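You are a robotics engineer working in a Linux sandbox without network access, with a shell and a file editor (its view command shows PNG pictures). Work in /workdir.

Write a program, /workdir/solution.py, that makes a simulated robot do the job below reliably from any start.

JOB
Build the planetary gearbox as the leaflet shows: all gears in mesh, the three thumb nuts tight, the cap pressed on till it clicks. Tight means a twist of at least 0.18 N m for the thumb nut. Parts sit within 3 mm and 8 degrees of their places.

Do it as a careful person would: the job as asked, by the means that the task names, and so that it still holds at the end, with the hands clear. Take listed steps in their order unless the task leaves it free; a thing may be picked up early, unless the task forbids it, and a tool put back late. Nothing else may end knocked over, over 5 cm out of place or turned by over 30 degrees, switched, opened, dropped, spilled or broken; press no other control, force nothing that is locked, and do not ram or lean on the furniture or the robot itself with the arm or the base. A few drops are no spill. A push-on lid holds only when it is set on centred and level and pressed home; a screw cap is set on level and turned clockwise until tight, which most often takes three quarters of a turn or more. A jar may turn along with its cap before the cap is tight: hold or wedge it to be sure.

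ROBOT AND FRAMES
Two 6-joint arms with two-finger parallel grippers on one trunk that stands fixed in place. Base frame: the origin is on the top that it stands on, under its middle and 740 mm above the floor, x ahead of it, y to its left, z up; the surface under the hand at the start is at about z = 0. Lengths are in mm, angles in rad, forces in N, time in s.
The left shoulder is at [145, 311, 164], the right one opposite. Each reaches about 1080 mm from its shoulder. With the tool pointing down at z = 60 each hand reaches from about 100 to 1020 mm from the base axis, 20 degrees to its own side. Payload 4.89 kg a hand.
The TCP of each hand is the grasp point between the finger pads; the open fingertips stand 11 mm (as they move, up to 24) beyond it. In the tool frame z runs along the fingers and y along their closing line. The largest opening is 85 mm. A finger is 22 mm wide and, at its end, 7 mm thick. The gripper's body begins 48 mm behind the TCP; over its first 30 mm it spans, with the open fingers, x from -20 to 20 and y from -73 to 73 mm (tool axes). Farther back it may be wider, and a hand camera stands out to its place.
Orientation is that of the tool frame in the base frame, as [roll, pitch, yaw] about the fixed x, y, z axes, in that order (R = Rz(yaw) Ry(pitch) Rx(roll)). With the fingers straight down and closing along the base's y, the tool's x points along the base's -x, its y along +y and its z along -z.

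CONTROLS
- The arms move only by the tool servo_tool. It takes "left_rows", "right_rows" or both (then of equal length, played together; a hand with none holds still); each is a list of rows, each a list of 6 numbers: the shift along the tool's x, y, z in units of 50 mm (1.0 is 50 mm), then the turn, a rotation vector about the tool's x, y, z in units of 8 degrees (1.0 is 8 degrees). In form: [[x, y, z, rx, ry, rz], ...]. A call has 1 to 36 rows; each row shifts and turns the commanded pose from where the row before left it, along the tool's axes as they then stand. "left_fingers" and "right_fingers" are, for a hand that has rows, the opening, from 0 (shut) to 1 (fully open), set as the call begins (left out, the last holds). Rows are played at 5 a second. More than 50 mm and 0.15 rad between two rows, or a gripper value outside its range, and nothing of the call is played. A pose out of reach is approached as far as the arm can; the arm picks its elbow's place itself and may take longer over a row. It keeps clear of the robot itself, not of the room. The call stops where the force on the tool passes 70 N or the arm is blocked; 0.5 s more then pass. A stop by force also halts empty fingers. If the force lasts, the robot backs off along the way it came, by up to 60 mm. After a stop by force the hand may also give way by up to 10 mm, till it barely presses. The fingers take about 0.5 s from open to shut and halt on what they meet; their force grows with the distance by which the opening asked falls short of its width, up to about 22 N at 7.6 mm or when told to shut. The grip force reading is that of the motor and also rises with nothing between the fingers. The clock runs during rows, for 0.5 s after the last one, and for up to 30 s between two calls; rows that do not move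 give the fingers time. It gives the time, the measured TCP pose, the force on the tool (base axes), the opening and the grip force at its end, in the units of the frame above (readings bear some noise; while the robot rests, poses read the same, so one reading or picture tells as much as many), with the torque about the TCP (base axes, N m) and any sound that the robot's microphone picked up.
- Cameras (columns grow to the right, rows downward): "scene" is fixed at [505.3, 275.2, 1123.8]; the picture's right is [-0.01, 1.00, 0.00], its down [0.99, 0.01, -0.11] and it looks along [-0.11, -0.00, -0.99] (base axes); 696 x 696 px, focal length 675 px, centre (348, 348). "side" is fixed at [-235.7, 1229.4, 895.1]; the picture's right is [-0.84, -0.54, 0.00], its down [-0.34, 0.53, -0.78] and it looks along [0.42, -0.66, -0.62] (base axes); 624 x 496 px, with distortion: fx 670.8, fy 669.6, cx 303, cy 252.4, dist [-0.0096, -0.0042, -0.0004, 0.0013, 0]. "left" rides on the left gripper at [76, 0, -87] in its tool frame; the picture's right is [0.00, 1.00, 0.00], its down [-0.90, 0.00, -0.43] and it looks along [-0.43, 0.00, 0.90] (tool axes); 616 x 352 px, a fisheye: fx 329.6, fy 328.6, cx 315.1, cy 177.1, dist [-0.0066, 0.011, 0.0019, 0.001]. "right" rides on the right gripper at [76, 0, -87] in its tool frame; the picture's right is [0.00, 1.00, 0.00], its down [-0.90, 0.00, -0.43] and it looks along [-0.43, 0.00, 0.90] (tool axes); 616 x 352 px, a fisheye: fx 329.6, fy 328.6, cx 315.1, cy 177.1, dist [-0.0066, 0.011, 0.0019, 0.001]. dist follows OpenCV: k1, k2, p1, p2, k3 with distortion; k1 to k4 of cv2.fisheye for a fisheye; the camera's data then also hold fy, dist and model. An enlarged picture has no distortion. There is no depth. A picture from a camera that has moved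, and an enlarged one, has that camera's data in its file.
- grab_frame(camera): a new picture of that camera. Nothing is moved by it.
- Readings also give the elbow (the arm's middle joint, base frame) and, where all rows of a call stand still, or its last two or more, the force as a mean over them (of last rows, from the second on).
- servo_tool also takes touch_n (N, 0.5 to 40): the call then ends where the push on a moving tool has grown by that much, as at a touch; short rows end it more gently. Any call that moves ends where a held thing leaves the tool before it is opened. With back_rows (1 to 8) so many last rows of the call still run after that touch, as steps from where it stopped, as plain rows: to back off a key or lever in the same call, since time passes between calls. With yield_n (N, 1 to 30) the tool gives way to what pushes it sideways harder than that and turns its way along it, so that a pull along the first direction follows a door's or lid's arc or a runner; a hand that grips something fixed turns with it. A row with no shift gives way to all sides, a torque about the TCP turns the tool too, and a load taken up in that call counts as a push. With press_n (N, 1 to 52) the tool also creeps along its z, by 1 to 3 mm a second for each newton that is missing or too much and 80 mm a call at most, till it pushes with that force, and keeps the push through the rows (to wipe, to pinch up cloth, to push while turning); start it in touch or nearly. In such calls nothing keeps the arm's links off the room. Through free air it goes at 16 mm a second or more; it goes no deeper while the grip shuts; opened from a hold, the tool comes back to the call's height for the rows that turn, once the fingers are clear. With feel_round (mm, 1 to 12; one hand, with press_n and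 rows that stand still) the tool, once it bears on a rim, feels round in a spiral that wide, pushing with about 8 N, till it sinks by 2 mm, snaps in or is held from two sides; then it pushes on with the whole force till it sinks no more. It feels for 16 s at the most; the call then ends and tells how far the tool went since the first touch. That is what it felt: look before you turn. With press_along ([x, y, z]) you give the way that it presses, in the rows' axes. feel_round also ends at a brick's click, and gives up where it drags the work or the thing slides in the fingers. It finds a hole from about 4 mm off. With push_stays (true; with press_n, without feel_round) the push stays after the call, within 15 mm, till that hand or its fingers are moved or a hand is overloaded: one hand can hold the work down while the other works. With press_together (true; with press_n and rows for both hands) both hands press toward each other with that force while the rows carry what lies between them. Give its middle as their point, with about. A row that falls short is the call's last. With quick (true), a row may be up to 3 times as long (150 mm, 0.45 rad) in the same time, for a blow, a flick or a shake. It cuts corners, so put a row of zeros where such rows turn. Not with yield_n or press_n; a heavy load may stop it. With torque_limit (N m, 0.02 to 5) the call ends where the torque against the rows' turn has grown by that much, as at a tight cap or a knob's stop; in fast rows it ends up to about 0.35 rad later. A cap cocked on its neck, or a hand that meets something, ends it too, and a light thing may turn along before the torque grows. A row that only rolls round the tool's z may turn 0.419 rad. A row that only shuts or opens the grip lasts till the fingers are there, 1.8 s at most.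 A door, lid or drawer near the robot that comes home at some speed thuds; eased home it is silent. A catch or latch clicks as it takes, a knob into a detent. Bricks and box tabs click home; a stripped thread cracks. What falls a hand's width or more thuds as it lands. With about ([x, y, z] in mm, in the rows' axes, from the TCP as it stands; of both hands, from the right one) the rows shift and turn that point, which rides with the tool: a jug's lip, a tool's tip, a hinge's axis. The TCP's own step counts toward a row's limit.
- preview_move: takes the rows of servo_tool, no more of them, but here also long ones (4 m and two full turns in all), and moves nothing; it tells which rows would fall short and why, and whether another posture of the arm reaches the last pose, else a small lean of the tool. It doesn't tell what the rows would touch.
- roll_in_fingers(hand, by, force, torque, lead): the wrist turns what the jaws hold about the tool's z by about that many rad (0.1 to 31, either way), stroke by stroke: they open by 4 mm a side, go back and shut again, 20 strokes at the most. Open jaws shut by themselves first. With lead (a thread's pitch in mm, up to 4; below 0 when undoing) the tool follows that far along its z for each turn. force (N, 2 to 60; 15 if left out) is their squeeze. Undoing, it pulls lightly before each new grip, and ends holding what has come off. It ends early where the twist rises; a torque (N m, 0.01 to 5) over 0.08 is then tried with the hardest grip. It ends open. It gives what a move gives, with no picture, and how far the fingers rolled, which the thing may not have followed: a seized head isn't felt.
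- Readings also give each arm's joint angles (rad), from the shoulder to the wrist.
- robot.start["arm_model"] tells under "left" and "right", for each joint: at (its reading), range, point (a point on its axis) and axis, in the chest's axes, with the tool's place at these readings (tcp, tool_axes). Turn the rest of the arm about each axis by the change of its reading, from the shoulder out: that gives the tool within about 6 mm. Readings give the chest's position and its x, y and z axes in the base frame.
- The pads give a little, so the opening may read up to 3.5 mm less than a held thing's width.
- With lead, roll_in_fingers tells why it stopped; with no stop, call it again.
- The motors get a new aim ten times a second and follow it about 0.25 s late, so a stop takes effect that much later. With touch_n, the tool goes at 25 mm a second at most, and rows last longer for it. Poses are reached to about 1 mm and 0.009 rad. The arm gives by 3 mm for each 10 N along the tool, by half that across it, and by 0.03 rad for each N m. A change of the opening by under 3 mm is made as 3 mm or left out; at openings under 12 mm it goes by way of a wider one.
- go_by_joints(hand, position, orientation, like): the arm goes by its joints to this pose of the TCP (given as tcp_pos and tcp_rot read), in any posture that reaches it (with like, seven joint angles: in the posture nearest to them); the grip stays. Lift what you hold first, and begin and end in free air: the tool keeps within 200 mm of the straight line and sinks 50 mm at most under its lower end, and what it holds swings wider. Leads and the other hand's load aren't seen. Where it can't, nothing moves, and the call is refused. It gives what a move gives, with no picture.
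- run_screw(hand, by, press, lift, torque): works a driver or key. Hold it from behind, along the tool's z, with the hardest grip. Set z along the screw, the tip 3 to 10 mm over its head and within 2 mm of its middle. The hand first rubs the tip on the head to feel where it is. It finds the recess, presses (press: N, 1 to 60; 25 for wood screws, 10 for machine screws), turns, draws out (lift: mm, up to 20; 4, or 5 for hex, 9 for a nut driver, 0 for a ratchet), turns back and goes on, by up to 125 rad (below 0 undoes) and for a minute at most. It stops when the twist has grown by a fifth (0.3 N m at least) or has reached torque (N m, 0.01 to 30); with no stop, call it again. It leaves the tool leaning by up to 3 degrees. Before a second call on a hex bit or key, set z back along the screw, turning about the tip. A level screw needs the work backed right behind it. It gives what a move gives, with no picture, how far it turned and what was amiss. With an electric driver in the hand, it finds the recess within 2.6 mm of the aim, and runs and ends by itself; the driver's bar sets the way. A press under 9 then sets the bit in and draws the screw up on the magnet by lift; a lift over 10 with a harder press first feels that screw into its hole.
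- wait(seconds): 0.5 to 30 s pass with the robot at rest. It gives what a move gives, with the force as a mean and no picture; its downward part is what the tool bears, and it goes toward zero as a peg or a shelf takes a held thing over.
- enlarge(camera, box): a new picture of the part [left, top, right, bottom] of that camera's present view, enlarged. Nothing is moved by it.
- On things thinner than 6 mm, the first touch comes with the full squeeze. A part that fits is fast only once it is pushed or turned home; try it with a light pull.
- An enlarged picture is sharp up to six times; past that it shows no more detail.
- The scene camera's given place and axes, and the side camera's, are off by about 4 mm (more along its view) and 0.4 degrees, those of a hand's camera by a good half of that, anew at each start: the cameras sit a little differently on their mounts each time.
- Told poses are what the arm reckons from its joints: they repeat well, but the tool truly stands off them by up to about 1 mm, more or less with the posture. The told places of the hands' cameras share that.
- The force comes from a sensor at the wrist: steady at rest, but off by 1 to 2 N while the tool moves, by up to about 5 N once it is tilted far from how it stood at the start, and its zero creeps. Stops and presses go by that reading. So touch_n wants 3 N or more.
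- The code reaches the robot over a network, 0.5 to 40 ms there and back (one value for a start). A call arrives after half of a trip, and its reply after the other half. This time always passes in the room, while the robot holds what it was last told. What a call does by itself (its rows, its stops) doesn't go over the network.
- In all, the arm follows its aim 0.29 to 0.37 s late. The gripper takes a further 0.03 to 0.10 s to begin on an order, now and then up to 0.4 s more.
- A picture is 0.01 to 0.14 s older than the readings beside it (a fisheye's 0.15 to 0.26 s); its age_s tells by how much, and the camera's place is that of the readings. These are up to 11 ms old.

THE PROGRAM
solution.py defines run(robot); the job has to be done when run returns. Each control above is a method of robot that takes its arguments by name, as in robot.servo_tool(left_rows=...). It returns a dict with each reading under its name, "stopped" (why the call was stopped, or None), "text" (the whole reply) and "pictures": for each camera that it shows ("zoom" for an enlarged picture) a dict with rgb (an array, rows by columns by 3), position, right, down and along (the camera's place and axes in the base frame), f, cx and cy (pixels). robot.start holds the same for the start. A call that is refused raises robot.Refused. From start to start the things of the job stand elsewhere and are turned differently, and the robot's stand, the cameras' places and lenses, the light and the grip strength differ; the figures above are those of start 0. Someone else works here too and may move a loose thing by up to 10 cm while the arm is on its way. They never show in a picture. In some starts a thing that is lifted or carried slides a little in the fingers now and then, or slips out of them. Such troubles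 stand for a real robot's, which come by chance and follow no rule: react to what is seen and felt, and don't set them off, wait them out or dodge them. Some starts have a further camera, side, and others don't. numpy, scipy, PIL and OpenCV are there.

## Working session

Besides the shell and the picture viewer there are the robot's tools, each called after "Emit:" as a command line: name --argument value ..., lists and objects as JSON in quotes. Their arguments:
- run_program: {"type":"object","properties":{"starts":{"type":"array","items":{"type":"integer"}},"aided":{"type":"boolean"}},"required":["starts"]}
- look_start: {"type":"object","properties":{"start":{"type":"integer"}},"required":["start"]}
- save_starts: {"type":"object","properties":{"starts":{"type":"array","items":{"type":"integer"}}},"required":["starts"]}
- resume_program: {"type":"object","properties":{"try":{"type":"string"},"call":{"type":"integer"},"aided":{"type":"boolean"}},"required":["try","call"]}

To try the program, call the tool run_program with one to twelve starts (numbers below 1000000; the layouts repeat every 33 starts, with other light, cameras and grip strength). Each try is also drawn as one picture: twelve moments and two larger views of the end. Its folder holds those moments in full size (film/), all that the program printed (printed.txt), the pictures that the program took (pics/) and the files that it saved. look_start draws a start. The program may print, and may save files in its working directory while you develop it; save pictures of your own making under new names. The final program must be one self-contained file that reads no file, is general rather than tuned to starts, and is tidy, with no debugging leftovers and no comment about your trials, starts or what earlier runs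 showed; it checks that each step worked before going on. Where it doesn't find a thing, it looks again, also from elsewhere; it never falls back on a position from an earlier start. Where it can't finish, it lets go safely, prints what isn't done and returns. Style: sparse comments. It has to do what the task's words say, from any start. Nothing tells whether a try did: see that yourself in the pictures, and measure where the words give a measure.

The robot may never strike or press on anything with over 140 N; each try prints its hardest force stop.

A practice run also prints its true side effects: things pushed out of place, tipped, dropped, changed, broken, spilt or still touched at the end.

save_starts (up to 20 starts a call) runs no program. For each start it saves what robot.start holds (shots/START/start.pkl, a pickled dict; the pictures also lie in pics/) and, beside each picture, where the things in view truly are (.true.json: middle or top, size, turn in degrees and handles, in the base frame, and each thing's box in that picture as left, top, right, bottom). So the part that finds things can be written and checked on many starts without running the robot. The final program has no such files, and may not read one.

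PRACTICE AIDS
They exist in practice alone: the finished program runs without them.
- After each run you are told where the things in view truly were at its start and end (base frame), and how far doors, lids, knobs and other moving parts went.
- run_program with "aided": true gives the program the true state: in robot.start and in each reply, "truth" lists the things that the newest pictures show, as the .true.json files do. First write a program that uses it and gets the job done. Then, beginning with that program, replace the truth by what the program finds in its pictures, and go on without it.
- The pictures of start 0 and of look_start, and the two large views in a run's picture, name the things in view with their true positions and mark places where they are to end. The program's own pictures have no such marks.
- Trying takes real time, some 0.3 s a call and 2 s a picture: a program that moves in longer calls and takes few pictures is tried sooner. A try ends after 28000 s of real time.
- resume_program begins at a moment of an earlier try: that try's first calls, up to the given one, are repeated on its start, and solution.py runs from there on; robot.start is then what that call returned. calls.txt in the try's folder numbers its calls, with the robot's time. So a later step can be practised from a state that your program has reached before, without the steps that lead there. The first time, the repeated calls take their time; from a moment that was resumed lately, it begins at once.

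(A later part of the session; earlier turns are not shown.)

```bash
cd /workdir && cat src/d_view.py src/g_bench.py
```

```text
# ---------------------------------------------------------------- pictures and pose fitting

OPPONENT = np.array([[0.45, 0.45, 0.45], [0.9, -0.9, 0.0], [0.5, 0.5, -1.0]], 'f4')


class View:
    """A pinhole picture with its camera's place and axes (rows: right, down, along)."""

    def __init__(self, picture, eye=None, axes=None):
        self.rgb = np.ascontiguousarray(picture['rgb'])
        self.eye = np.asarray(picture['position'] if eye is None else eye, float)
        self.axes = unit([picture[k] for k in ('right', 'down', 'along')]) if axes is None else axes
        self.f = picture['f']
        self.middle = np.array([picture['cx'], picture['cy']], float)
        self.screens, self.others, self.tool, self.wood = [], [], None, None

    def past(self, things, *meant):
        """From now on, the things other than those meant may hide what is looked for."""
        self.others = [thing for thing in things if thing not in meant and self.covers(thing.cloud, -20).any()]
        return self

    def smooth(self):
        return cv2.GaussianBlur(cv2.transform(self.rgb.astype('f4'), OPPONENT), (0, 0), 0.9)

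    def grain(self):
        return grain_of(cv2.GaussianBlur(self.smooth, (0, 0), 0.8))

    def hues(self):
        r, g, b = np.moveaxis(np.log(cv2.GaussianBlur(self.rgb.astype('f4'), (0, 0), 0.8) + 8), 2, 0)
        return np.dstack([r - g, g - b, g])

    def wood_hue(self):
        spots = np.mgrid[100:560:10, -600:600:10, 0:1].reshape(3, -1).T
        hues = sample(self.hues, self.project(spots[self.shows(spots)])[None])[0]
        return np.median(hues[hues[:, 1] >= np.percentile(hues[:, 1], 85) - 0.22], 0)

    def colours(self):
        """Masks of the colours, judged against the wood of the bench."""
        u, v, light = np.moveaxis(self.hues - self.wood, 2, 0)
        masks = {'yellow': (v > 0.4) & (u < 0.15) & (u > -0.35), 'orange': (v > 0.3) & (u > 0.22) & (v > 0.7 * u),
                 'green': (u < -0.45) & (v > -0.25), 'blue': (v < -0.62) & (u < 0),
                 'red': (u - 0.55 * v > 0.2) & (v < 0.7 * u)}
        plain = ~np.logical_or.reduce(list(masks.values()))
        dull = plain & ((v < -0.2) | (light < -0.8))
        grey = (dull | plain & (v + 0.25 * light < -0.24)) & (light < -0.15)
        return {**masks, 'dull': dull, 'grey': grey, 'white': dull & (light > -0.3), 'wood': plain & ~dull}

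    def share(self, colour, P):
        """How many of the points in view have this colour."""
        P = P[self.shows(P)]
        return float(self.mask_at(self.colours[colour], P).mean()) if len(P) else 0.0

    def mask_at(self, mask, P):
        u, v = np.moveaxis(self.project(P).clip(0, np.array(mask.shape[::-1]) - 1).astype(int), -1, 0)
        return mask[v, u]

    def project(self, P):
        d = (np.asarray(P, float) - self.eye) @ self.axes.T
        return self.middle + self.f * d[..., :2] / np.maximum(d[..., 2:], 1.0)

    def on_plane(self, uv, z):
        d = (np.asarray(uv, float) - self.middle) / self.f @ self.axes[:2] + self.axes[2]
        return self.eye + d * (z - self.eye[2]) / d[..., 2:]

    def scale(self, P):
        return self.f / max((P - self.eye) @ self.axes[2], 1.0)

    def covers(self, P, border=4):
        uv = self.project(P)
        return ((uv > border) & (uv < np.array(self.rgb.shape[1::-1]) - border)).all(-1)

    def shows(self, P):
        seen = self.covers(P)
        for screen in self.screens + [thing.hides for thing in self.others]:
            seen[seen] = ~screen(P[seen], self.eye)
        return seen

    def edges(self, shape, T):
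        P, along = shape.edges(apply(inverse(T), self.eye))
        seen = self.shows(apply(T, P))
        return P[seen], along[seen]

    def trace(self, T, P, along):
        uv = self.project(apply(T, P))
        return uv, unit(self.project(apply(T, P + 0.05 * along)) - uv)[:, ::-1] * [1, -1]

    def snap(self, uv, normal, reach):
        """Offset along each normal to the likeliest edge in the picture, and that edge's contrast."""
        steps = np.arange(-np.ceil(reach) - 1.5, np.ceil(reach) + 1.6, 0.5)
        line = uv[:, None] + steps[:, None] * normal[:, None]
        beside = (normal[:, ::-1] * [1, -1])[:, None]
        colour = sum(sample(self.smooth, line + k * beside) for k in (-1.5, 0, 1.5)) / 3
        slope = np.linalg.norm(colour[:, 2:] - colour[:, :-2], axis=2)
        a, b, c, steps = slope[:, :-2], slope[:, 1:-1], slope[:, 2:], steps[2:-2]
        merit = np.where((b > a) & (b >= c), np.sqrt(b) * np.exp(-0.7 * (steps / reach) ** 2), 0)
        pick = np.arange(len(uv)), merit.argmax(1)
        a, b, c = a[pick], b[pick], c[pick]
        offset = steps[pick[1]] + np.clip(0.25 * (a - c) / (a - 2 * b + c - 1e-6), -0.5, 0.5)
        return offset, np.where(merit[pick] > 0, b, 0)


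def sample(image, uv):
    uv = (uv - 0.5).astype('f4')
    return cv2.remap(image, uv[..., 0], uv[..., 1], cv2.INTER_LINEAR, borderMode=cv2.BORDER_REPLICATE)


def fit(shape, view, T, spread, axes=np.eye(3), reaches=(1.6, 1.0, 0.6, 0.4, 0.3), prior=None, pivot=(0, 0, 0)):
    """Moves a pose until the shape's edges lie on the picture's; gives it and the share of edges that do.

    spread tells how far the pose may be from prior: mm along the axes, then degrees about them.
    """
    prior = T if prior is None else prior
    spread = np.asarray(spread, float) * [1, 1, 1, DEG, DEG, DEG]
    for step, reach in enumerate(reaches):
        if step in (0, len(reaches) - 2):
            P, along = view.edges(shape, T)
        if len(P) < 12:
            return T, 0.0
        centre = apply(T, pivot)
        scale = view.scale(centre)
        pixels = max(reach * scale, 1.2 + 2.5 * reach)
        uv, normal = view.trace(T, P, along)
        offset, contrast = view.snap(uv, normal, pixels)
        strength = contrast ** 2 / (contrast ** 2 + 6)
        weight = strength / (1 + (2.5 * offset / pixels) ** 2) * 60 / len(P) / max(0.1 * scale, 0.5) ** 2
        world = apply(T, P)
        slant = ((uv - view.middle) * normal).sum(1, keepdims=True) / view.f
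        pull = (normal @ view.axes[:2] - slant * view.axes[2]) * view.f / ((world - view.eye) @ view.axes[2:].T)
        J = np.hstack([pull @ axes, np.cross(world - centre, pull) @ axes]) * spread
        away = np.r_[(centre - apply(prior, pivot)) @ axes, rotvec(T[:3, :3] @ prior[:3, :3].T) @ axes]
        away = np.divide(away, spread, out=np.zeros(6), where=spread > 0)
        change = spread * np.linalg.solve(J.T @ (J * weight[:, None]) + np.eye(6), J.T @ (weight * offset) - away)
        T = shifted(turned_about(T, centre, axes @ change[3:]), axes @ change[:3])
    return T, agreement(view, *view.trace(T, P, along), max(0.3 * scale, 1.0))


def agreement(view, uv, normal, slack):
    """From 0 for chance to 1 where a clear edge runs the right way through every point."""
    spots = uv[:, None] + np.linspace(-slack, slack, 3)[:, None] * normal[:, None]
    return float((sample(view.grain, spots).mean(1) * doubled(normal)).sum(1).mean())


def doubled(normal):
    return np.stack([normal[:, 0] ** 2 - normal[:, 1] ** 2, 2 * normal[:, 0] * normal[:, 1]], 1)


def grain_of(image):
    """The direction of the edges at each pixel, as a vector of twice the angle that fades with contrast."""
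    gx, gy = (cv2.Sobel(image, cv2.CV_32F, *d, scale=1 / 4) for d in ((1, 0), (0, 1)))
    xx, yy, xy = (gx * gx).sum(2), (gy * gy).sum(2), (gx * gy).sum(2)
    return np.dstack([xx - yy, 2 * xy]) / (xx + yy + 1.5 * np.median(xx + yy) + 2)[..., None]


def search(shape, view, poses, span, coloured=True, pixels_per_mm=None, taken=()):
    """Slides each pose level by up to span; gives the best match of each, best first, as (score, pose)."""
    scale = view.scale(poses[0][:3, 3])
    shrink = min(1.0, (pixels_per_mm or 6.5 / np.sqrt(shape.radius)) / scale)

    def small(image):
        return cv2.resize(image.astype('f4'), None, fx=shrink, fy=shrink, interpolation=cv2.INTER_AREA)
    marks = shape.marks if coloured else []
    layers = np.dstack([grain_of(small(view.smooth)), *(small(view.colours[colour]) for colour, _ in marks)])
    slide, half = int(span * scale * shrink) + 1, int(np.hypot(shape.radius, shape.height) * scale * shrink * 1.2)
    layers, found = cv2.GaussianBlur(layers, (0, 0), 0.6), []
    for T in poses:
        P, along = view.edges(shape, T)
        centre = apply(T, UP * shape.height / 2)
        corner = np.floor(view.project(centre) * shrink).astype(int) - half
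        template = np.zeros((2 * half + 1, 2 * half + 1, layers.shape[2]), 'f4')

        def stamp(uv, layer, values):
            u, v = (np.floor(uv * shrink).astype(int) - corner).clip(0, 2 * half).T
            np.add.at(template[..., layer], (v, u), values)
        uv, normal = view.trace(T, P, along)
        stamp(uv, slice(2), doubled(normal) / max(len(P), 20))
        for k, (_, spots) in enumerate(marks):
            stamp(view.project(apply(T, spots)), 2 + k, 0.3 / len(spots) / len(marks))
        window = cv2.warpAffine(layers, np.c_[np.eye(2), slide - corner], (2 * (half + slide) + 1,) * 2)
        response = cv2.matchTemplate(window, template, cv2.TM_CCORR)
        for point in taken:
            spot = (view.project(point) - view.project(centre)) * shrink + slide
            cv2.circle(response, np.rint(spot).astype(int), 4, -1, cv2.FILLED)
        _, score, _, at = cv2.minMaxLoc(response)
        moved = view.on_plane(view.project(centre) + (np.array(at) - slide) / shrink, centre[2])
        found.append((score, shifted(T, moved - centre)))
    return sorted(found, key=lambda result: -result[0])


def nearby_turns(shape, most):
    """Turns of a part about its axis, close enough together for a search."""
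    count = int(min(most, np.pi / (shape.fold or 99)) * 3 * np.sqrt(shape.radius) + 0.5)
    return [upright(yaw=k / 3 / np.sqrt(shape.radius)) for k in range(-count, count + 1)]


def match(shape, view, poses, span):
    """The pose near one of those given that fits best, and its score."""
    spin = 4 * bool(shape.fold or tilt_of(poses[0]) > 0.3)
    found = search(shape, view, [T @ turned for T in poses for turned in nearby_turns(shape, 0.4)], span)
    return max((fit(shape, view, T, (3, 3, 5, 3, 3, spin), reaches=(2, 1.6, 1, 0.6, 0.4, 0.3)) for _, T in found[:4]),
               key=lambda result: result[1])


# ---------------------------------------------------------------- finding things on the bench

# colour, least and greatest area, and the things that may look so from afar
PATCHES = [('blue', 5000, 32000, ['ring']), ('yellow', 400, 2400, ['planet']), ('orange', 350, 2200, ['sun']),
           ('green', 900, 4500, ['middle carrier']), ('red', 700, 4500, ['output carrier']),
           ('dull', 5000, 22000, ['base', 'lid']), ('red', 100, 900, ['bearing', 'crank']),
           ('grey', 900, 5000, ['lid', 'holder']), ('grey', 300, 1300, ['nut', 'bearing']),
           ('white', 140, 650, ['cap'])]
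# how a fallen part comes to rest: its tilt, and the side toward which it has tipped, in degrees
LYING = {'output carrier': [(55, 90), (105, 90)], 'middle carrier': [(68, 90), (52, 75), (52, 105)],
         'planet': [(90, 15), (137, 15), (180, 0)], 'sun': [(105, 15), (105, 45)], 'bearing': [(90, 0)],
         'nut': [(55, 22.5), (90, 22.5), (180, 0)], 'crank': [(91, 84), (91, 276)], 'cap': [(90, 0), (180, 0)]}


def outlines(mask, mode=cv2.RETR_EXTERNAL):
    return [c[:, 0] for c in cv2.findContours(mask.astype('u1'), mode, cv2.CHAIN_APPROX_NONE)[0] if len(c) > 7]


def patches(view):
    """Places on the bench that may show a part, as (point, radius, colour, names)."""
    for colour, least, most, names in PATCHES:
        height = 0.5 * min(SHAPES[names[0]].height, 80)
        for outline in outlines(view.colours[colour]):
            rim = view.on_plane(outline + 0.5 + 0.5 * unit(outline - outline.mean(0)), height)
            (x, y), radius = cv2.minEnclosingCircle(rim[:, :2].astype('f4'))
            point, area = np.array([x, y, height]), cv2.contourArea(rim[:, :2].astype('f4'))
            compact = radius ** 2 < (2.3 if 'carrier' in names[0] else 1.3) * area
            if not (least < area < most and compact and view.shows(rim).all()):
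                continue
            around = point + polar(radius + 10, np.arange(36) * 10 * DEG)
            if -110 < x < 800 and unit(view.eye - point)[2] > 0.62 and view.share('wood', around) > 0.45:
                yield point, radius, colour, names


def least_score(name):
    return 0.55 if name in ('bearing', 'nut', 'cap', 'holder') else 0.45


def resting_poses(shape, point, tilt, side):
    """A part on the bench at the point, tipped toward one of its sides, in every heading."""
    tipped = frame(R=turn(polar(tilt * DEG, (side + 90) * DEG)))
    P = apply(tipped, shape.points)
    tipped = shifted(tipped, -np.r_[P.mean(0)[:2], P[:, 2].min() * bool(tilt)])
    period = 2 * np.pi / (1 if tilt % 180 else shape.fold or np.inf)
    yaws = np.linspace(0, period, int(period * np.sqrt(shape.radius) * 2.2) + 1, endpoint=False)
    return [upright((*point[:2], 0), yaw) @ tipped for yaw in yaws]


def coloured(shape, view, T):
    return min(view.share(colour, apply(T, spots)) for colour, spots in shape.marks) > 0.3


def recognise(name, view, point, span, may_lie=False):
    """The best pose of a part on the bench near the point, as (score, pose); the score is 0 where none fits."""
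    shape, results = SHAPES[name], []
    for tilt, side in [(0, 0), *LYING.get(name, []) * may_lie]:
        for _, T in search(shape, view, resting_poses(shape, point, tilt, side), span)[:2]:
            _, T = search(shape, view, [T], 4)[0]
            T, score = fit(shape, view, T, (4, 4, 0.1, 3, 3, 5) if tilt else (4, 4, 0.1, 0, 0, 5 * bool(shape.fold)))
            results.append((score * coloured(shape, view, T) - 0.07 * bool(tilt), T))
    return max(results, key=lambda result: result[0])


def recognise_anyhow(name, view, point, span, things):
    """The best pose of a part near the point that may lie on other things in any way, as (score, pose)."""
    shape, twins = SHAPES[name], [thing.middle for thing in things if thing.name == name]
    middle, poses, results = UP * shape.height / 2, [], [(0.0, frame(point))]
    for tilt in np.arange(0, 0.9 if shape.radius > 60 else np.pi, 0.195):
        for side, spin in itertools.product(2 * np.pi * even(int(31 * np.sin(tilt)) + 1),
                                            np.arange(0, 2 * np.pi / (shape.fold or 99), 0.2)):
            poses.append(frame(point, turn(polar(tilt, side))) @ upright(-middle, spin))
    matches = search(shape, view, poses, span, pixels_per_mm=17 / shape.size, taken=twins)
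    for _, T in matches[:150]:
        ray, centre = unit(point - view.eye), apply(T, middle)
        T = turned_about(T, centre, np.cross(ray, unit(centre - view.eye)))
        for reaches in (shape.size * np.array([0.15, 0.12, 0.1, 0.08]), (1.6, 1, 0.6, 0.4, 0.3)):
            T, score = fit(shape, view, T, (8, 8, 30, 12, 12, 12), view.axes.T, reaches, pivot=middle)
        gaps = np.reshape(twins, (-1, 3)) - apply(T, middle)
        across = np.cross(gaps, unit(apply(T, middle) - view.eye))
        if (np.linalg.norm(gaps, axis=1) > 0.7 * shape.height).all() and (np.linalg.norm(across, axis=1) > 3).all():
            results.append((score * coloured(shape, view, T) - 0.02 * tilt_of(T), T))
    return max(results, key=lambda result: result[0])


def square_with_board(pose, views, margin=0.0):
    """The base looks the same after a third of a turn, but the square board under it does not."""
    poses = [pose @ upright(yaw=k * 120 * DEG) for k in range(3)]
    scores = [sum(agreement(view, *view.trace(T, BOARD.points, BOARD.tangents), 1.5) for view in views) for T in poses]
    return poses[np.argmax(np.add(scores, [margin, 0, 0]))]


class Thing:
    def __init__(self, name, pose):
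        self.name, self.shape, self.size, self.pose = name, SHAPES[name], SHAPES[name].size, pose
        self.seat, self.pushed, self.fast = np.eye(4) if name == 'base' else None, False, False

    @property
    def fitted(self):
        return self.seat is not None

    @property
    def place(self):
        return self.pose[:3, 3]

    @property
    def middle(self):
        return apply(self.pose, UP * self.shape.height / 2)

    @property
    def cloud(self):
        return apply(self.pose, self.shape.cloud)

    def hides(self, P, eye):
        return self.shape.hides(apply(inverse(self.pose), P), apply(inverse(self.pose), eye))

    def explains(self, view, point, colour):
        if colour not in ('dull', 'grey', 'white', *dict(self.shape.marks)):
            return False
        hull = cv2.convexHull(view.project(self.cloud).astype('f4'))
        return cv2.pointPolygonTest(hull, view.project(point).tolist(), True) > -4 * view.scale(point)


class FixedCamera:
    def __init__(self, robot, name):
        self.robot, self.name, self.whole = robot, name, View(robot.start['pictures'][name])
        self.wood, self.offset = self.whole.wood_hue(), np.zeros(3)

    def align(self, things):
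        """Corrects the camera's place by a thing that a hand camera has found."""
        for thing in things:
            score, pose = recognise(thing.name, self.look(thing.middle, thing.size + 55), thing.middle, 45)
            if score > least_score(thing.name):
                self.offset = thing.place - pose[:3, 3]
                return

    def look(self, point, radius):
        return self.picture(self.whole.project(point - self.offset), radius * self.whole.scale(point))

    def look_round(self):
        return self.look(np.array([300.0, 0, 0]), 950)

    def picture(self, middle, half):
        view = View(enlarged(self.robot, self.name, middle, half))
        view.wood, view.eye = self.wood, view.eye + self.offset
        return view


class Clutter:
    """The room that stands and racks may fill: whatever no picture has seen through."""
    CELL = 14.0
    CORNER = np.array([-80.0, -1120.0, 0.0])

    def __init__(self, feet):
        self.filled, self.field = np.zeros((68, 161, 30), bool), None
        self.filled[15:, :, :21] = True
        for foot in feet:
            self.clear(foot, 100)

    def remove(self, free):
        cells = np.argwhere(self.filled)
        self.filled[tuple(cells[free(self.CORNER + self.CELL * cells)].T)] = False
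        self.field = None

    def carve(self, view):
        other = cv2.morphologyEx((~view.colours['wood']).astype('u1'), cv2.MORPH_OPEN, np.ones((2, 2)))
        other = cv2.dilate(other, cv2.getStructuringElement(cv2.MORPH_ELLIPSE, (int(view.f / 38) | 1,) * 2))
        cv2.fillPoly(other, [rim for rim in outlines(other == 0) if cv2.contourArea(rim) < 0.012 * other.size], 1)
        margin = cv2.distanceTransform(1 - other, cv2.DIST_L2, 3) / view.f
        self.remove(lambda P: view.covers(P) & (view.mask_at(margin, P) * ((P - view.eye) @ view.axes[2]) > 5))

    def clear(self, place, radius):
        self.remove(lambda P: np.hypot(*(P - place).T[:2]) < radius)

    def gap(self, P):
        if self.field is None:
            solid = self.filled.copy()
            solid[..., 0] = ndimage.binary_opening(solid[..., 0], np.ones((2, 2)))
            solid &= ndimage.binary_dilation(solid[..., 0], iterations=2)[..., None]
            for level in range(1, solid.shape[2]):
                solid[..., level] &= ndimage.maximum_filter(solid[..., level - 1], 3)
            self.field = self.CELL * np.where(solid, 1 - ndimage.distance_transform_edt(solid),
                                              ndimage.distance_transform_edt(~solid))
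        cells = np.moveaxis((P - self.CORNER) / self.CELL, -1, 0)
        return ndimage.map_coordinates(self.field, cells, order=1, mode='nearest')
```

```bash
cd /workdir && cat src/h_cell.py src/i_gearbox.py
```

```text
# ---------------------------------------------------------------- the work cell

KIT = {'base': 1, 'bearing': 2, 'output carrier': 1, 'middle carrier': 1, 'ring': 2, 'planet': 6, 'sun': 1,
       'lid': 1, 'nut': 3, 'crank': 1, 'cap': 1}
HIGH = 420
DETOURS = polar(np.array([[110], [260]]), np.arange(8) * np.pi / 4).reshape(-1, 3)
LOOKOUTS = [(690, 170, 300), (320, 140, 270), (430, 400, 270), (560, 520, 270)]
MORE_LOOKOUTS = [(320, 370, 180), (400, 720, 250), (160, 790, 270), (130, 110, 220), (640, 330, 300), (480, 0, 180)]


def squeeze(gap, wanted):
    """0 while there is room to spare, 1 at contact."""
    return np.clip(1 - gap / wanted, 0, None) ** 2


def as_balls(P):
    return np.c_[P, np.zeros(len(P))]


class Cell:
    """Both arms, the cameras and what is known of the bench."""

    def __init__(self, robot):
        self.robot = robot
        self.arms = [Arm(robot, 'left'), Arm(robot, 'right')]
        self.cameras = [FixedCamera(robot, name) for name in ('scene', 'side') if name in robot.start['pictures']]
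        self.things, self.strangers, self.last_seen, self.leeway = [], [], {}, 0.0
        self.clutter, self.surveyed = Clutter([arm.foot for arm in self.arms]), False

    def other(self, arm):
        return self.arms[arm is self.arms[0]]

    def named(self, name, fitted=None):
        return [thing for thing in self.things if thing.name == name and fitted in (None, thing.fitted)]

    def missing(self):
        return [name for name, count in KIT.items() if len(self.named(name)) < count]

    def lose(self, thing):
        self.things.remove(thing)
        self.last_seen[thing.name] = thing.middle

    def strain(self, arm, poses, boxes, wanted=15, spared=None, beside=None):
        """How near each pose comes to a limit or an obstacle; the other arm counts where it stands if beside."""
        posture, other = arm.posture(poses), self.other(arm).posture()
        robot = np.vstack([MAST, other.balls[0], other.hand[0]] if beside else [MAST, other.balls[0, :6]])
        total = squeeze(posture.joint_room, 20) + squeeze(posture.own_gap(boxes), 25)
        total += squeeze(posture.gap(boxes, robot) + 5, 30)
        poses, places = posture.poses, posture.poses[:, :3, 3]
        corners = corners_of(boxes) @ poses[:, :3, :3].transpose(0, 2, 1) + places[:, None]
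        links = posture.balls[:, 6:]
        total += squeeze(self.clutter.gap(corners).min(1) + 8, 40) + squeeze(corners[..., 2].min(1), 1)
        total += squeeze((self.clutter.gap(links[..., :3]) - links[..., 3]).min(1) + 12, 30)
        total += squeeze(self.clutter.gap(links[:, :5, :3] * [1, 1, 0]).min(1), 25)
        gaps = np.full(len(poses), 1e3)
        for thing in self.things:
            if thing is not spared and thing is not arm.load:
                near = np.linalg.norm(places - thing.middle, axis=1) < thing.size + 140
                gaps[near] = np.minimum(gaps[near], box_gap(poses[near], boxes, as_balls(thing.cloud)))
        tall = [thing.cloud[thing.cloud[:, 2] > 85] for thing in self.things if thing is not arm.load]
        tall = as_balls(np.vstack([np.zeros((0, 3)), *tall])[::2])
        total += squeeze(ball_gap(links[:, :4], tall) + 4, 15) + squeeze(ball_gap(posture.lower[:, :11], tall), 25)
        total += squeeze((links[..., 2] - links[..., 3]).min(1) - 30, 30)
        return total + squeeze(gaps, wanted)

    def route(self, arm, target, beside=False):
        """The cheapest way to the target, as (strain on the way, poses)."""
        start, boxes = arm.goal, arm.boxes()
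        at_ends = self.strain(arm, [start, target], boxes, beside=beside)

        def avoidable(path):
            far = np.linalg.norm(np.array(path)[:, None, :3, 3] - [start[:3, 3], target[:3, 3]], axis=2)
            unavoidable = (at_ends * np.clip(1.4 - far / 250, 0, 1)).max(1)
            return (self.strain(arm, path, boxes, beside=beside) - unavoidable).max().clip(0)

        def length(corners):
            return np.linalg.norm(np.diff(np.array(corners)[:, :3, 3], axis=0), axis=1).sum()
        level, leaning = max(start[2, 3], target[2, 3]), max(start[2, 2], target[2, 2]) > -0.98
        ways = [[start, target]]
        for z, backward in itertools.product({level, level + 50, max(level, 330), max(level, HIGH)}, {False, leaning}):
            a, b = (at_height(shifted(T, backward * (T[2, 3] - z) * T[:3, 2]), z) for T in (start, target))
            direct = arm.sweep(a, b)
            halfway = direct[len(direct) // 2]
            ways.append([start, a, b, target])
            wide = arm.foot + polar(560, (heading(a[:3, 3] - arm.foot) + heading(b[:3, 3] - arm.foot)) / 2, z)
            for shift in [wide - halfway[:3, 3], *DETOURS]:
                via = shifted(halfway, shift)
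                swing = np.diff(arm.posture([halfway, via]).heading)[0]
                ways.append([start, a, turned_about(via, via[:3, 3], UP * swing), b, target])
        best = (np.inf, np.inf, None)
        for corners in sorted(ways, key=length):
            if length(corners) / 1500 >= best[0]:
                break
            path = [T for a, b in itertools.pairwise(corners) if not np.allclose(a, b) for T in arm.sweep(a, b)]
            extra = avoidable(path or [target])
            best = min(best, (extra + length(corners) / 1500, extra, path or [target]), key=lambda way: way[0])
        return best[1:]

    def travel(self, arm, target, then=(), opening=None):
        """Goes to the target, with the other arm clear of the way and of the poses that follow."""
        if opening is not None:
            arm.opening = opening
        extra, path = self.route(arm, target)
        log('travel', arm.name, target[:3, 3], 'yaw', yaw_of(target) / DEG, 'extra', extra, len(path))  # dev
        if extra > 0.4 + self.leeway:
            raise NoWay(f'the {arm.name} arm has no clear way')
        self.make_room(arm, [*path[::2], target, *then])
        if not arm.play(path, opening, rest=2) or np.linalg.norm(arm.pose[:3, 3] - target[:3, 3]) > 6:
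            raise Trouble(f'the {arm.name} arm did not get there: {arm.stopped}')

    def make_room(self, arm, poses):
        other, work, boxes = self.other(arm), arm.posture(poses), arm.boxes()

        def crowding(pose):
            posture = other.posture(pose)
            return squeeze(work.gap(boxes, np.vstack([posture.balls[0, 6:], posture.hand[0]])).min() + 5, 40)
        best = (crowding(other.goal), None)
        if best[0] < 0.1:
            return
        roll = wrap(yaw_of(other.goal) - other.posture().heading[0] - np.pi).clip(-1.6, 1.6)
        parks = []
        for r, bearing in itertools.product((470, 600), other.side * np.radians(np.arange(-30, 120, 12))):
            place = other.foot + polar(r, bearing, 390)
            park = downward(place, other.posture(downward(place)).heading[0] + np.pi + roll)
            cost = crowding(park) + self.strain(other, park, other.boxes())[0]
            parks.append((cost + 0.05 * abs(other.side * bearing - 0.3), park))
        for cost, park in sorted(parks, key=lambda choice: choice[0])[:8]:
            if cost < best[0]:
                extra, path = self.route(other, park, beside=True)
                best = min(best, (cost + 2 * extra, path), key=lambda choice: choice[0])
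        log('park', other.name, best[0], None if best[1] is None else best[1][-1][:3, 3])  # dev
        if best[0] > 0.6 + self.leeway:
            raise NoWay(f'the {other.name} arm cannot make room')
        if best[1] and not other.play(best[1]):
            raise Trouble(f'the {other.name} arm could not make room: {other.stopped}')

    def scan(self, camera):
        """Takes a wide picture and brings the list of things up to date with it."""
        view = camera.look_round()
        keep('wide ' + camera.name, view)  # dev
        self.clutter.carve(view)
        for thing in [t for t in self.things if not t.fitted and t not in [arm.load for arm in self.arms]]:
            if camera in self.arms and view.covers(thing.cloud).all() and view.share('wood', thing.cloud) > 0.9:
                log('gone', thing.name, thing.place)  # dev
                self.lose(thing)
                self.examine(camera, thing.middle, thing.size, [thing.name])
        for point, radius, colour, names in patches(view):
            tried = sum(flat_gap(point, place) < 20 and names == guess for place, guess in self.strangers)
            if tried < 2 and not any(thing.explains(view, point, colour) for thing in self.things):
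                self.examine(camera, point, radius, names)

    def examine(self, camera, point, radius, names):
        size = max(SHAPES[name].radius for name in names)
        view = camera.look(point, max(radius, size) * 1.15 + 14)
        results = [(*recognise(name, view, point, 8 + radius / 2, self.surveyed and name in self.missing()), name)
                   for name in names]
        score, pose, name = max(results, key=lambda result: result[0])
        log('examine', keep('examine', view, point=point, radius=radius, names=names, pose=pose, kind=name), camera.name, point, [(r[2], round(r[0], 2)) for r in results], pose[:3, 3], yaw_of(pose) / DEG)  # dev
        if score < least_score(name):
            self.strangers.append((point, names))
        elif all(flat_gap(twin.place, pose[:3, 3]) > twin.shape.radius + 10 for twin in self.named(name)):
            self.things.append(Thing(name, pose))
            self.clutter.clear(self.things[-1].middle, self.things[-1].size + 18)

    def survey(self):
        for arm in self.arms:
            arm.move(at_height(arm.goal, HIGH))
        for arm in sorted(self.arms, key=lambda arm: -arm.side * arm.pose[1, 3]):
            arm.play(arm.sweep(arm.goal, self.lookout(arm, *LOOKOUTS[-1])))
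        for arm in self.arms:
            for spot in LOOKOUTS:
                arm.play(arm.sweep(arm.goal, self.lookout(arm, *spot)), rest=2)
                self.scan(arm)
        for camera in self.cameras:
            camera.align(self.named('base') + self.named('ring') + self.named('middle carrier') + self.named('sun'))
        self.scan(self.cameras[0])
        self.surveyed = True
        self.look_beyond()
        self.hunt(lambda: not self.missing())

    @staticmethod
    def lookout(arm, x, y, yaw):
        return downward((x, arm.side * y, HIGH), arm.side * yaw * DEG)

    def hunt(self, found):
        """Looks from one place after another until found() holds."""
        for spot, arm in itertools.product(MORE_LOOKOUTS + LOOKOUTS, self.arms):
            self.strangers.clear()
            for camera in self.cameras:
                if not found():
                    self.scan(camera)
            if found():
                return
            if self.visit(arm, self.lookout(arm, *spot)):
                self.scan(arm)

    def visit(self, arm, target):
        """Goes to the target if that is easy; tells whether it did."""
        if self.strain(arm, target, arm.boxes())[0] < 0.3:
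            with contextlib.suppress(NoWay):
                self.travel(arm, target)
                return True
        return False

    def look_beyond(self):
        """Looks from outside at the room that is needed and not yet known to be free."""
        def look_from(arm, pose):
            if self.visit(arm, pose):
                view = arm.look_round()
                keep('wide beyond', view)  # dev
                self.clutter.carve(view)
        for arm, spot in itertools.product(self.arms, MORE_LOOKOUTS[:2]):
            look_from(arm, self.lookout(arm, *spot))
        sides = np.arange(12) * 30 * DEG
        for thing in sorted(self.things, key=lambda thing: self.clutter.gap(thing.place[None])[0]):
            gaps = self.clutter.gap(thing.place + polar(70, sides, 200))
            if gaps.min() < 10:
                side, arm = sides[gaps.argmin()], self.arms[int(thing.place[1] < 0)]
                look_from(arm, downward(thing.place + polar(190, side, HIGH), side + np.pi))

    def calibrate(self, arm):
        """Finds how the hand camera sits on its mount by looking at the base from several sides."""
        base = self.named('base')[0]
        ahead, views = arm.posture(downward(base.place)).heading[0], []
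        for roll, z, lean in [(-140, 160, (0, 0)), (-90, 170, (20, 0)), (-45, 240, (0, 0)), (0, 170, (0, 18)),
                              (45, 170, (-20, 0)), (90, 170, (0, -12)), (140, 160, (0, 0))]:
            pose = downward((*base.place[:2], z), ahead + np.pi - arm.side * roll * DEG)
            pose = turned_about(pose, base.middle + 30 * UP, pose[:3, :2] @ np.radians(lean))
            pose = min((pose, shifted(pose, 70 * UP)), key=lambda T: self.strain(arm, T, arm.boxes())[0].round(1))
            if self.strain(arm, pose, arm.boxes())[0] < 0.4:
                self.travel(arm, pose, opening=85)
                views.append(arm.look(base.middle + 10 * UP, 88))
                keep('calib', views[-1], pose=base.pose, kind='base')  # dev
        for span in (20, 2):
            self.solve_mount(arm, base, views, span)
        base.pose, arm.calibrated = square_with_board(base.pose, views), True

    def solve_mount(self, arm, base, views, span):
        """Sets the camera's mount and the base's pose so that the views agree."""
        keys = np.vstack([polar(50, np.arange(9) * 40 * DEG, 45), polar(60, POSTS, 108)])
        turns, fits = [upright(yaw=k * 2 * DEG) for k in range(-2, 3)], []
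        for view in views:
            guesses = [search(base.shape, view, shifted(base.pose, z * UP) @ turns, span)[0][1] for z in (-5, 0, 5)]
            fits.append(max((fit(base.shape, view, T, (4, 4, 4, 0.6, 0.6, 2)) for T in [base.pose, *guesses]),
                            key=lambda result: result[1]))
        least = max(0.3, np.median([score for _, score in fits] or 0) - 0.15)
        sights = [(view, view.project(apply(T, keys))) for view, (T, score) in zip(views, fits) if score > least]
        if len(sights) < 3:
            self.things.remove(base)
            raise Trouble('the base is not where it was seen')

        def errors(x):
            for view in views:
                view.eye, view.axes = arm.camera_at(view.tool, x[:6])
            points = apply(upright(x[6:9], x[9]), keys)
            misses = [(view.project(points) - uv).ravel() / view.scale(base.middle) for view, uv in sights]
            return np.r_[np.concatenate(misses) / 0.3, x[:3] / 3, x[3:6] / 0.3, x[8] / 0.4]
        solved = least_squares(errors, np.r_[arm.mount, base.place, yaw_of(base.pose)], loss='soft_l1')
        arm.mount, base.pose = solved.x[:6], upright(solved.x[6:9], solved.x[9])
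        log('mount', arm.name, solved.x, 'scores', np.array([score for _, score in fits]), 'rms', 0.3 * solved.fun[:-7].reshape(len(sights), -1).std(1))  # dev


# ---------------------------------------------------------------- the gearbox as built so far

HOUSING = ('base', 'bearing', 'ring', 'lid')
SEATED = 2.5


class Gearbox:
    """The fitted parts. Its housing is matched to pictures as one shape."""
    radius, height, marks = 70, 109, []

    def __init__(self, cell):
        self.cell, self.parts, self.lost = cell, cell.named('base')[:1], False

    @property
    def pose(self):
        return self.parts[0].pose

    def move_to(self, pose):
        for part in self.parts:
            part.pose = pose @ part.seat

    def place_of(self, step):
        return apply(self.last(step.host).pose, step.at)

    def misfit(self, part, step):
        """How far the part is from being seated; a planet may have turned aside with its carrier."""
        place = self.place_of(step)
        above = (part.cloud - part.shape.cloud)[:, 2].mean() - place[2]
        aside = flat_gap(part.place, place) / (3 if part.name == 'planet' else 1.2)
        return max(above, aside, tilt_of(part.pose) * SEATED / (8 * DEG))

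    def add(self, part, step):
        place = part.place if step.name == 'planet' else self.place_of(step)
        part.pose = upright((*place[:2], self.place_of(step)[2]), yaw_of(part.pose))
        part.seat = inverse(self.pose) @ part.pose
        self.parts.append(part)

    def last(self, *names):
        return [part for part in self.parts if part.name in names][-1]

    def housing(self):
        return [part for part in self.parts if part.name in HOUSING]

    def edges(self, eye):
        points, tangents = [], []
        for part in self.housing():
            P, along = part.shape.edges(apply(inverse(part.seat), eye))
            for other in self.housing():
                if other is not part:
                    seen = ~other.hides(apply(part.pose, P), apply(self.pose, eye))
                    P, along = P[seen], along[seen]
            points.append(apply(part.seat, P))
            tangents.append(along @ part.seat[:3, :3].T)
        return np.vstack(points), np.vstack(tangents)

    def locate(self, arm):
        """Measures where the gearbox stands, and gives the picture."""
        near, wide = (84, [(10, 6)]), (210, [(120, 60), (35, 60), (10, 6)])
        for radius, stages in (near, wide, near):
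            view = arm.look(apply(self.pose, 70 * UP), radius).past(self.cell.things, *self.housing())
            T = level = at_height(self.pose, 0)
            for span, most in stages:
                _, T = search(self, view, [T @ upright(yaw=a * DEG) for a in range(-most, most + 1, 3)], span)[0]
            T, score = max((fit(self, view, T, (2, 2, 0.4, 0, 0, 1.5), pivot=70 * UP) for T in (level, T)),
                           key=lambda result: result[1])
            log('gearbox', keep('gearbox', view, things=[(t.name, t.pose) for t in self.cell.things], pose=T), score, T[:3, 3], yaw_of(T) / DEG, 'moved', T[:3, 3] - self.pose[:3, 3])  # dev
            self.lost = score < 0.42
            if not self.lost and len(stages) == 1:
                self.move_to(T)
                return view
            if not self.lost:
                self.move_to(square_with_board(T, [view], 0.13))
        raise Trouble('the gearbox is not where it was')

    def follow_carrier(self, view, ratios, step=0.5 * DEG):
        """Finds how far a carrier has turned; ratios tells how fast it and its planets spin on top of that."""
        def seat(part, angle):
            return upright(yaw=angle) @ part.seat @ upright(yaw=ratios[part] * angle)
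        for angles in (step * np.arange(-120, 121), step * np.arange(-8, 8.1, 0.5)):
            edges = {part: view.past(self.cell.things, part).edges(part.shape, part.pose) for part in ratios}
            edges = {part: seen for part, seen in edges.items() if len(seen[0])}
            scores = np.array([sum(len(P) * agreement(view, *view.trace(self.pose @ seat(part, a), P, along), 1)
                                   for part, (P, along) in edges.items()) for a in angles], float)
            peak = (abs(angles - angles[scores.argmax()]) < 6 * step) * (scores - 0.8 * scores.max()).clip(1e-9)
            angle = np.average(angles, weights=peak) if edges else 0.0
            log('  turn', [p.name for p in ratios][0], angle / DEG, scores.max() / (1e-9 + sum(len(e[0]) for e in edges.values())), sum(len(e[0]) for e in edges.values()))  # dev
            for part in ratios:
                part.seat = seat(part, angle)
            self.move_to(self.pose)

    def follow_hexagon(self, view, sun):
        """Finds how the hexagon on the sun's shaft is turned."""
        view, angles = view.past(self.cell.things, sun), np.arange(-30, 30, 2) * DEG
        centred, _ = fit(sun.shape, view, sun.pose, (0.4, 0.4, 0.4, 0, 0, 0), reaches=(0.8, 0.5, 0.3))
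        poses = [centred @ upright(yaw=angle) for angle in angles]
        scores = np.array([agreement(view, *view.trace(T, *view.edges(sun.shape, T)), 1) for T in poses])
        weights = (scores - np.median(scores)).clip(0) ** 2
        log('  hexagon', np.angle(weights @ np.exp(6j * angles)) / 6 / DEG, np.ptp(scores))  # dev
        sun.seat = sun.seat @ upright(yaw=np.angle(weights @ np.exp(6j * angles)) / 6)
        self.move_to(self.pose)

    def measure(self, arm, host):
        """Looks at the gearbox and gives the true pose of the part that takes the next one."""
        view = self.locate(arm)
        if host.name in HOUSING:
            return host.pose
        riders = self.parts[self.parts.index(host):]
        if host.name != 'sun':
            self.follow_carrier(view, {host: 0, **{part: -3 for part in riders if part.name == 'planet'}})
        elif riders[-1].name != 'crank':
            self.follow_hexagon(view, host)
        T, score = fit(host.shape, view.past(self.cell.things, host), host.pose, (0.4, 0.4, 0.1, 0, 0, 0.3),
                       reaches=(0.8, 0.5, 0.3))
        log('  host', host.name, score, T[:3, 3] - host.place, wrap(yaw_of(T) - yaw_of(host.pose)) / DEG, 'c', yaw_of(host.seat) / DEG)  # dev
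        return T

    def seats(self, step, host_pose=None):
        """The poses in which the part fits, and for each how far it is from the one that the leaflet shows."""
        host = self.last(step.host)
        turned = yaw_of(host.seat)
        yaw, period = {'planet': (15 * DEG - 2 * turned, 30), 'middle carrier': (4 * turned, 30),
                       'sun': (4 * turned, 30), 'crank': (turned, 60), 'output carrier': (0, 120),
                       'ring': (0, 120), 'lid': (0, 120)}.get(step.name, (0, 15))
        yaws, fold = yaw + np.radians(np.arange(0, 360, period)), SHAPES[step.name].fold
        unlike = abs(wrap(yaws, 2 * np.pi / fold)).clip(0, 0.5) if 0 < fold <= 6 else 0 * yaws
        place = apply(host.pose if host_pose is None else host_pose, step.at)
        return np.array([upright(place, yaw_of(self.pose) + a) for a in yaws]), unlike - unlike.min()
```

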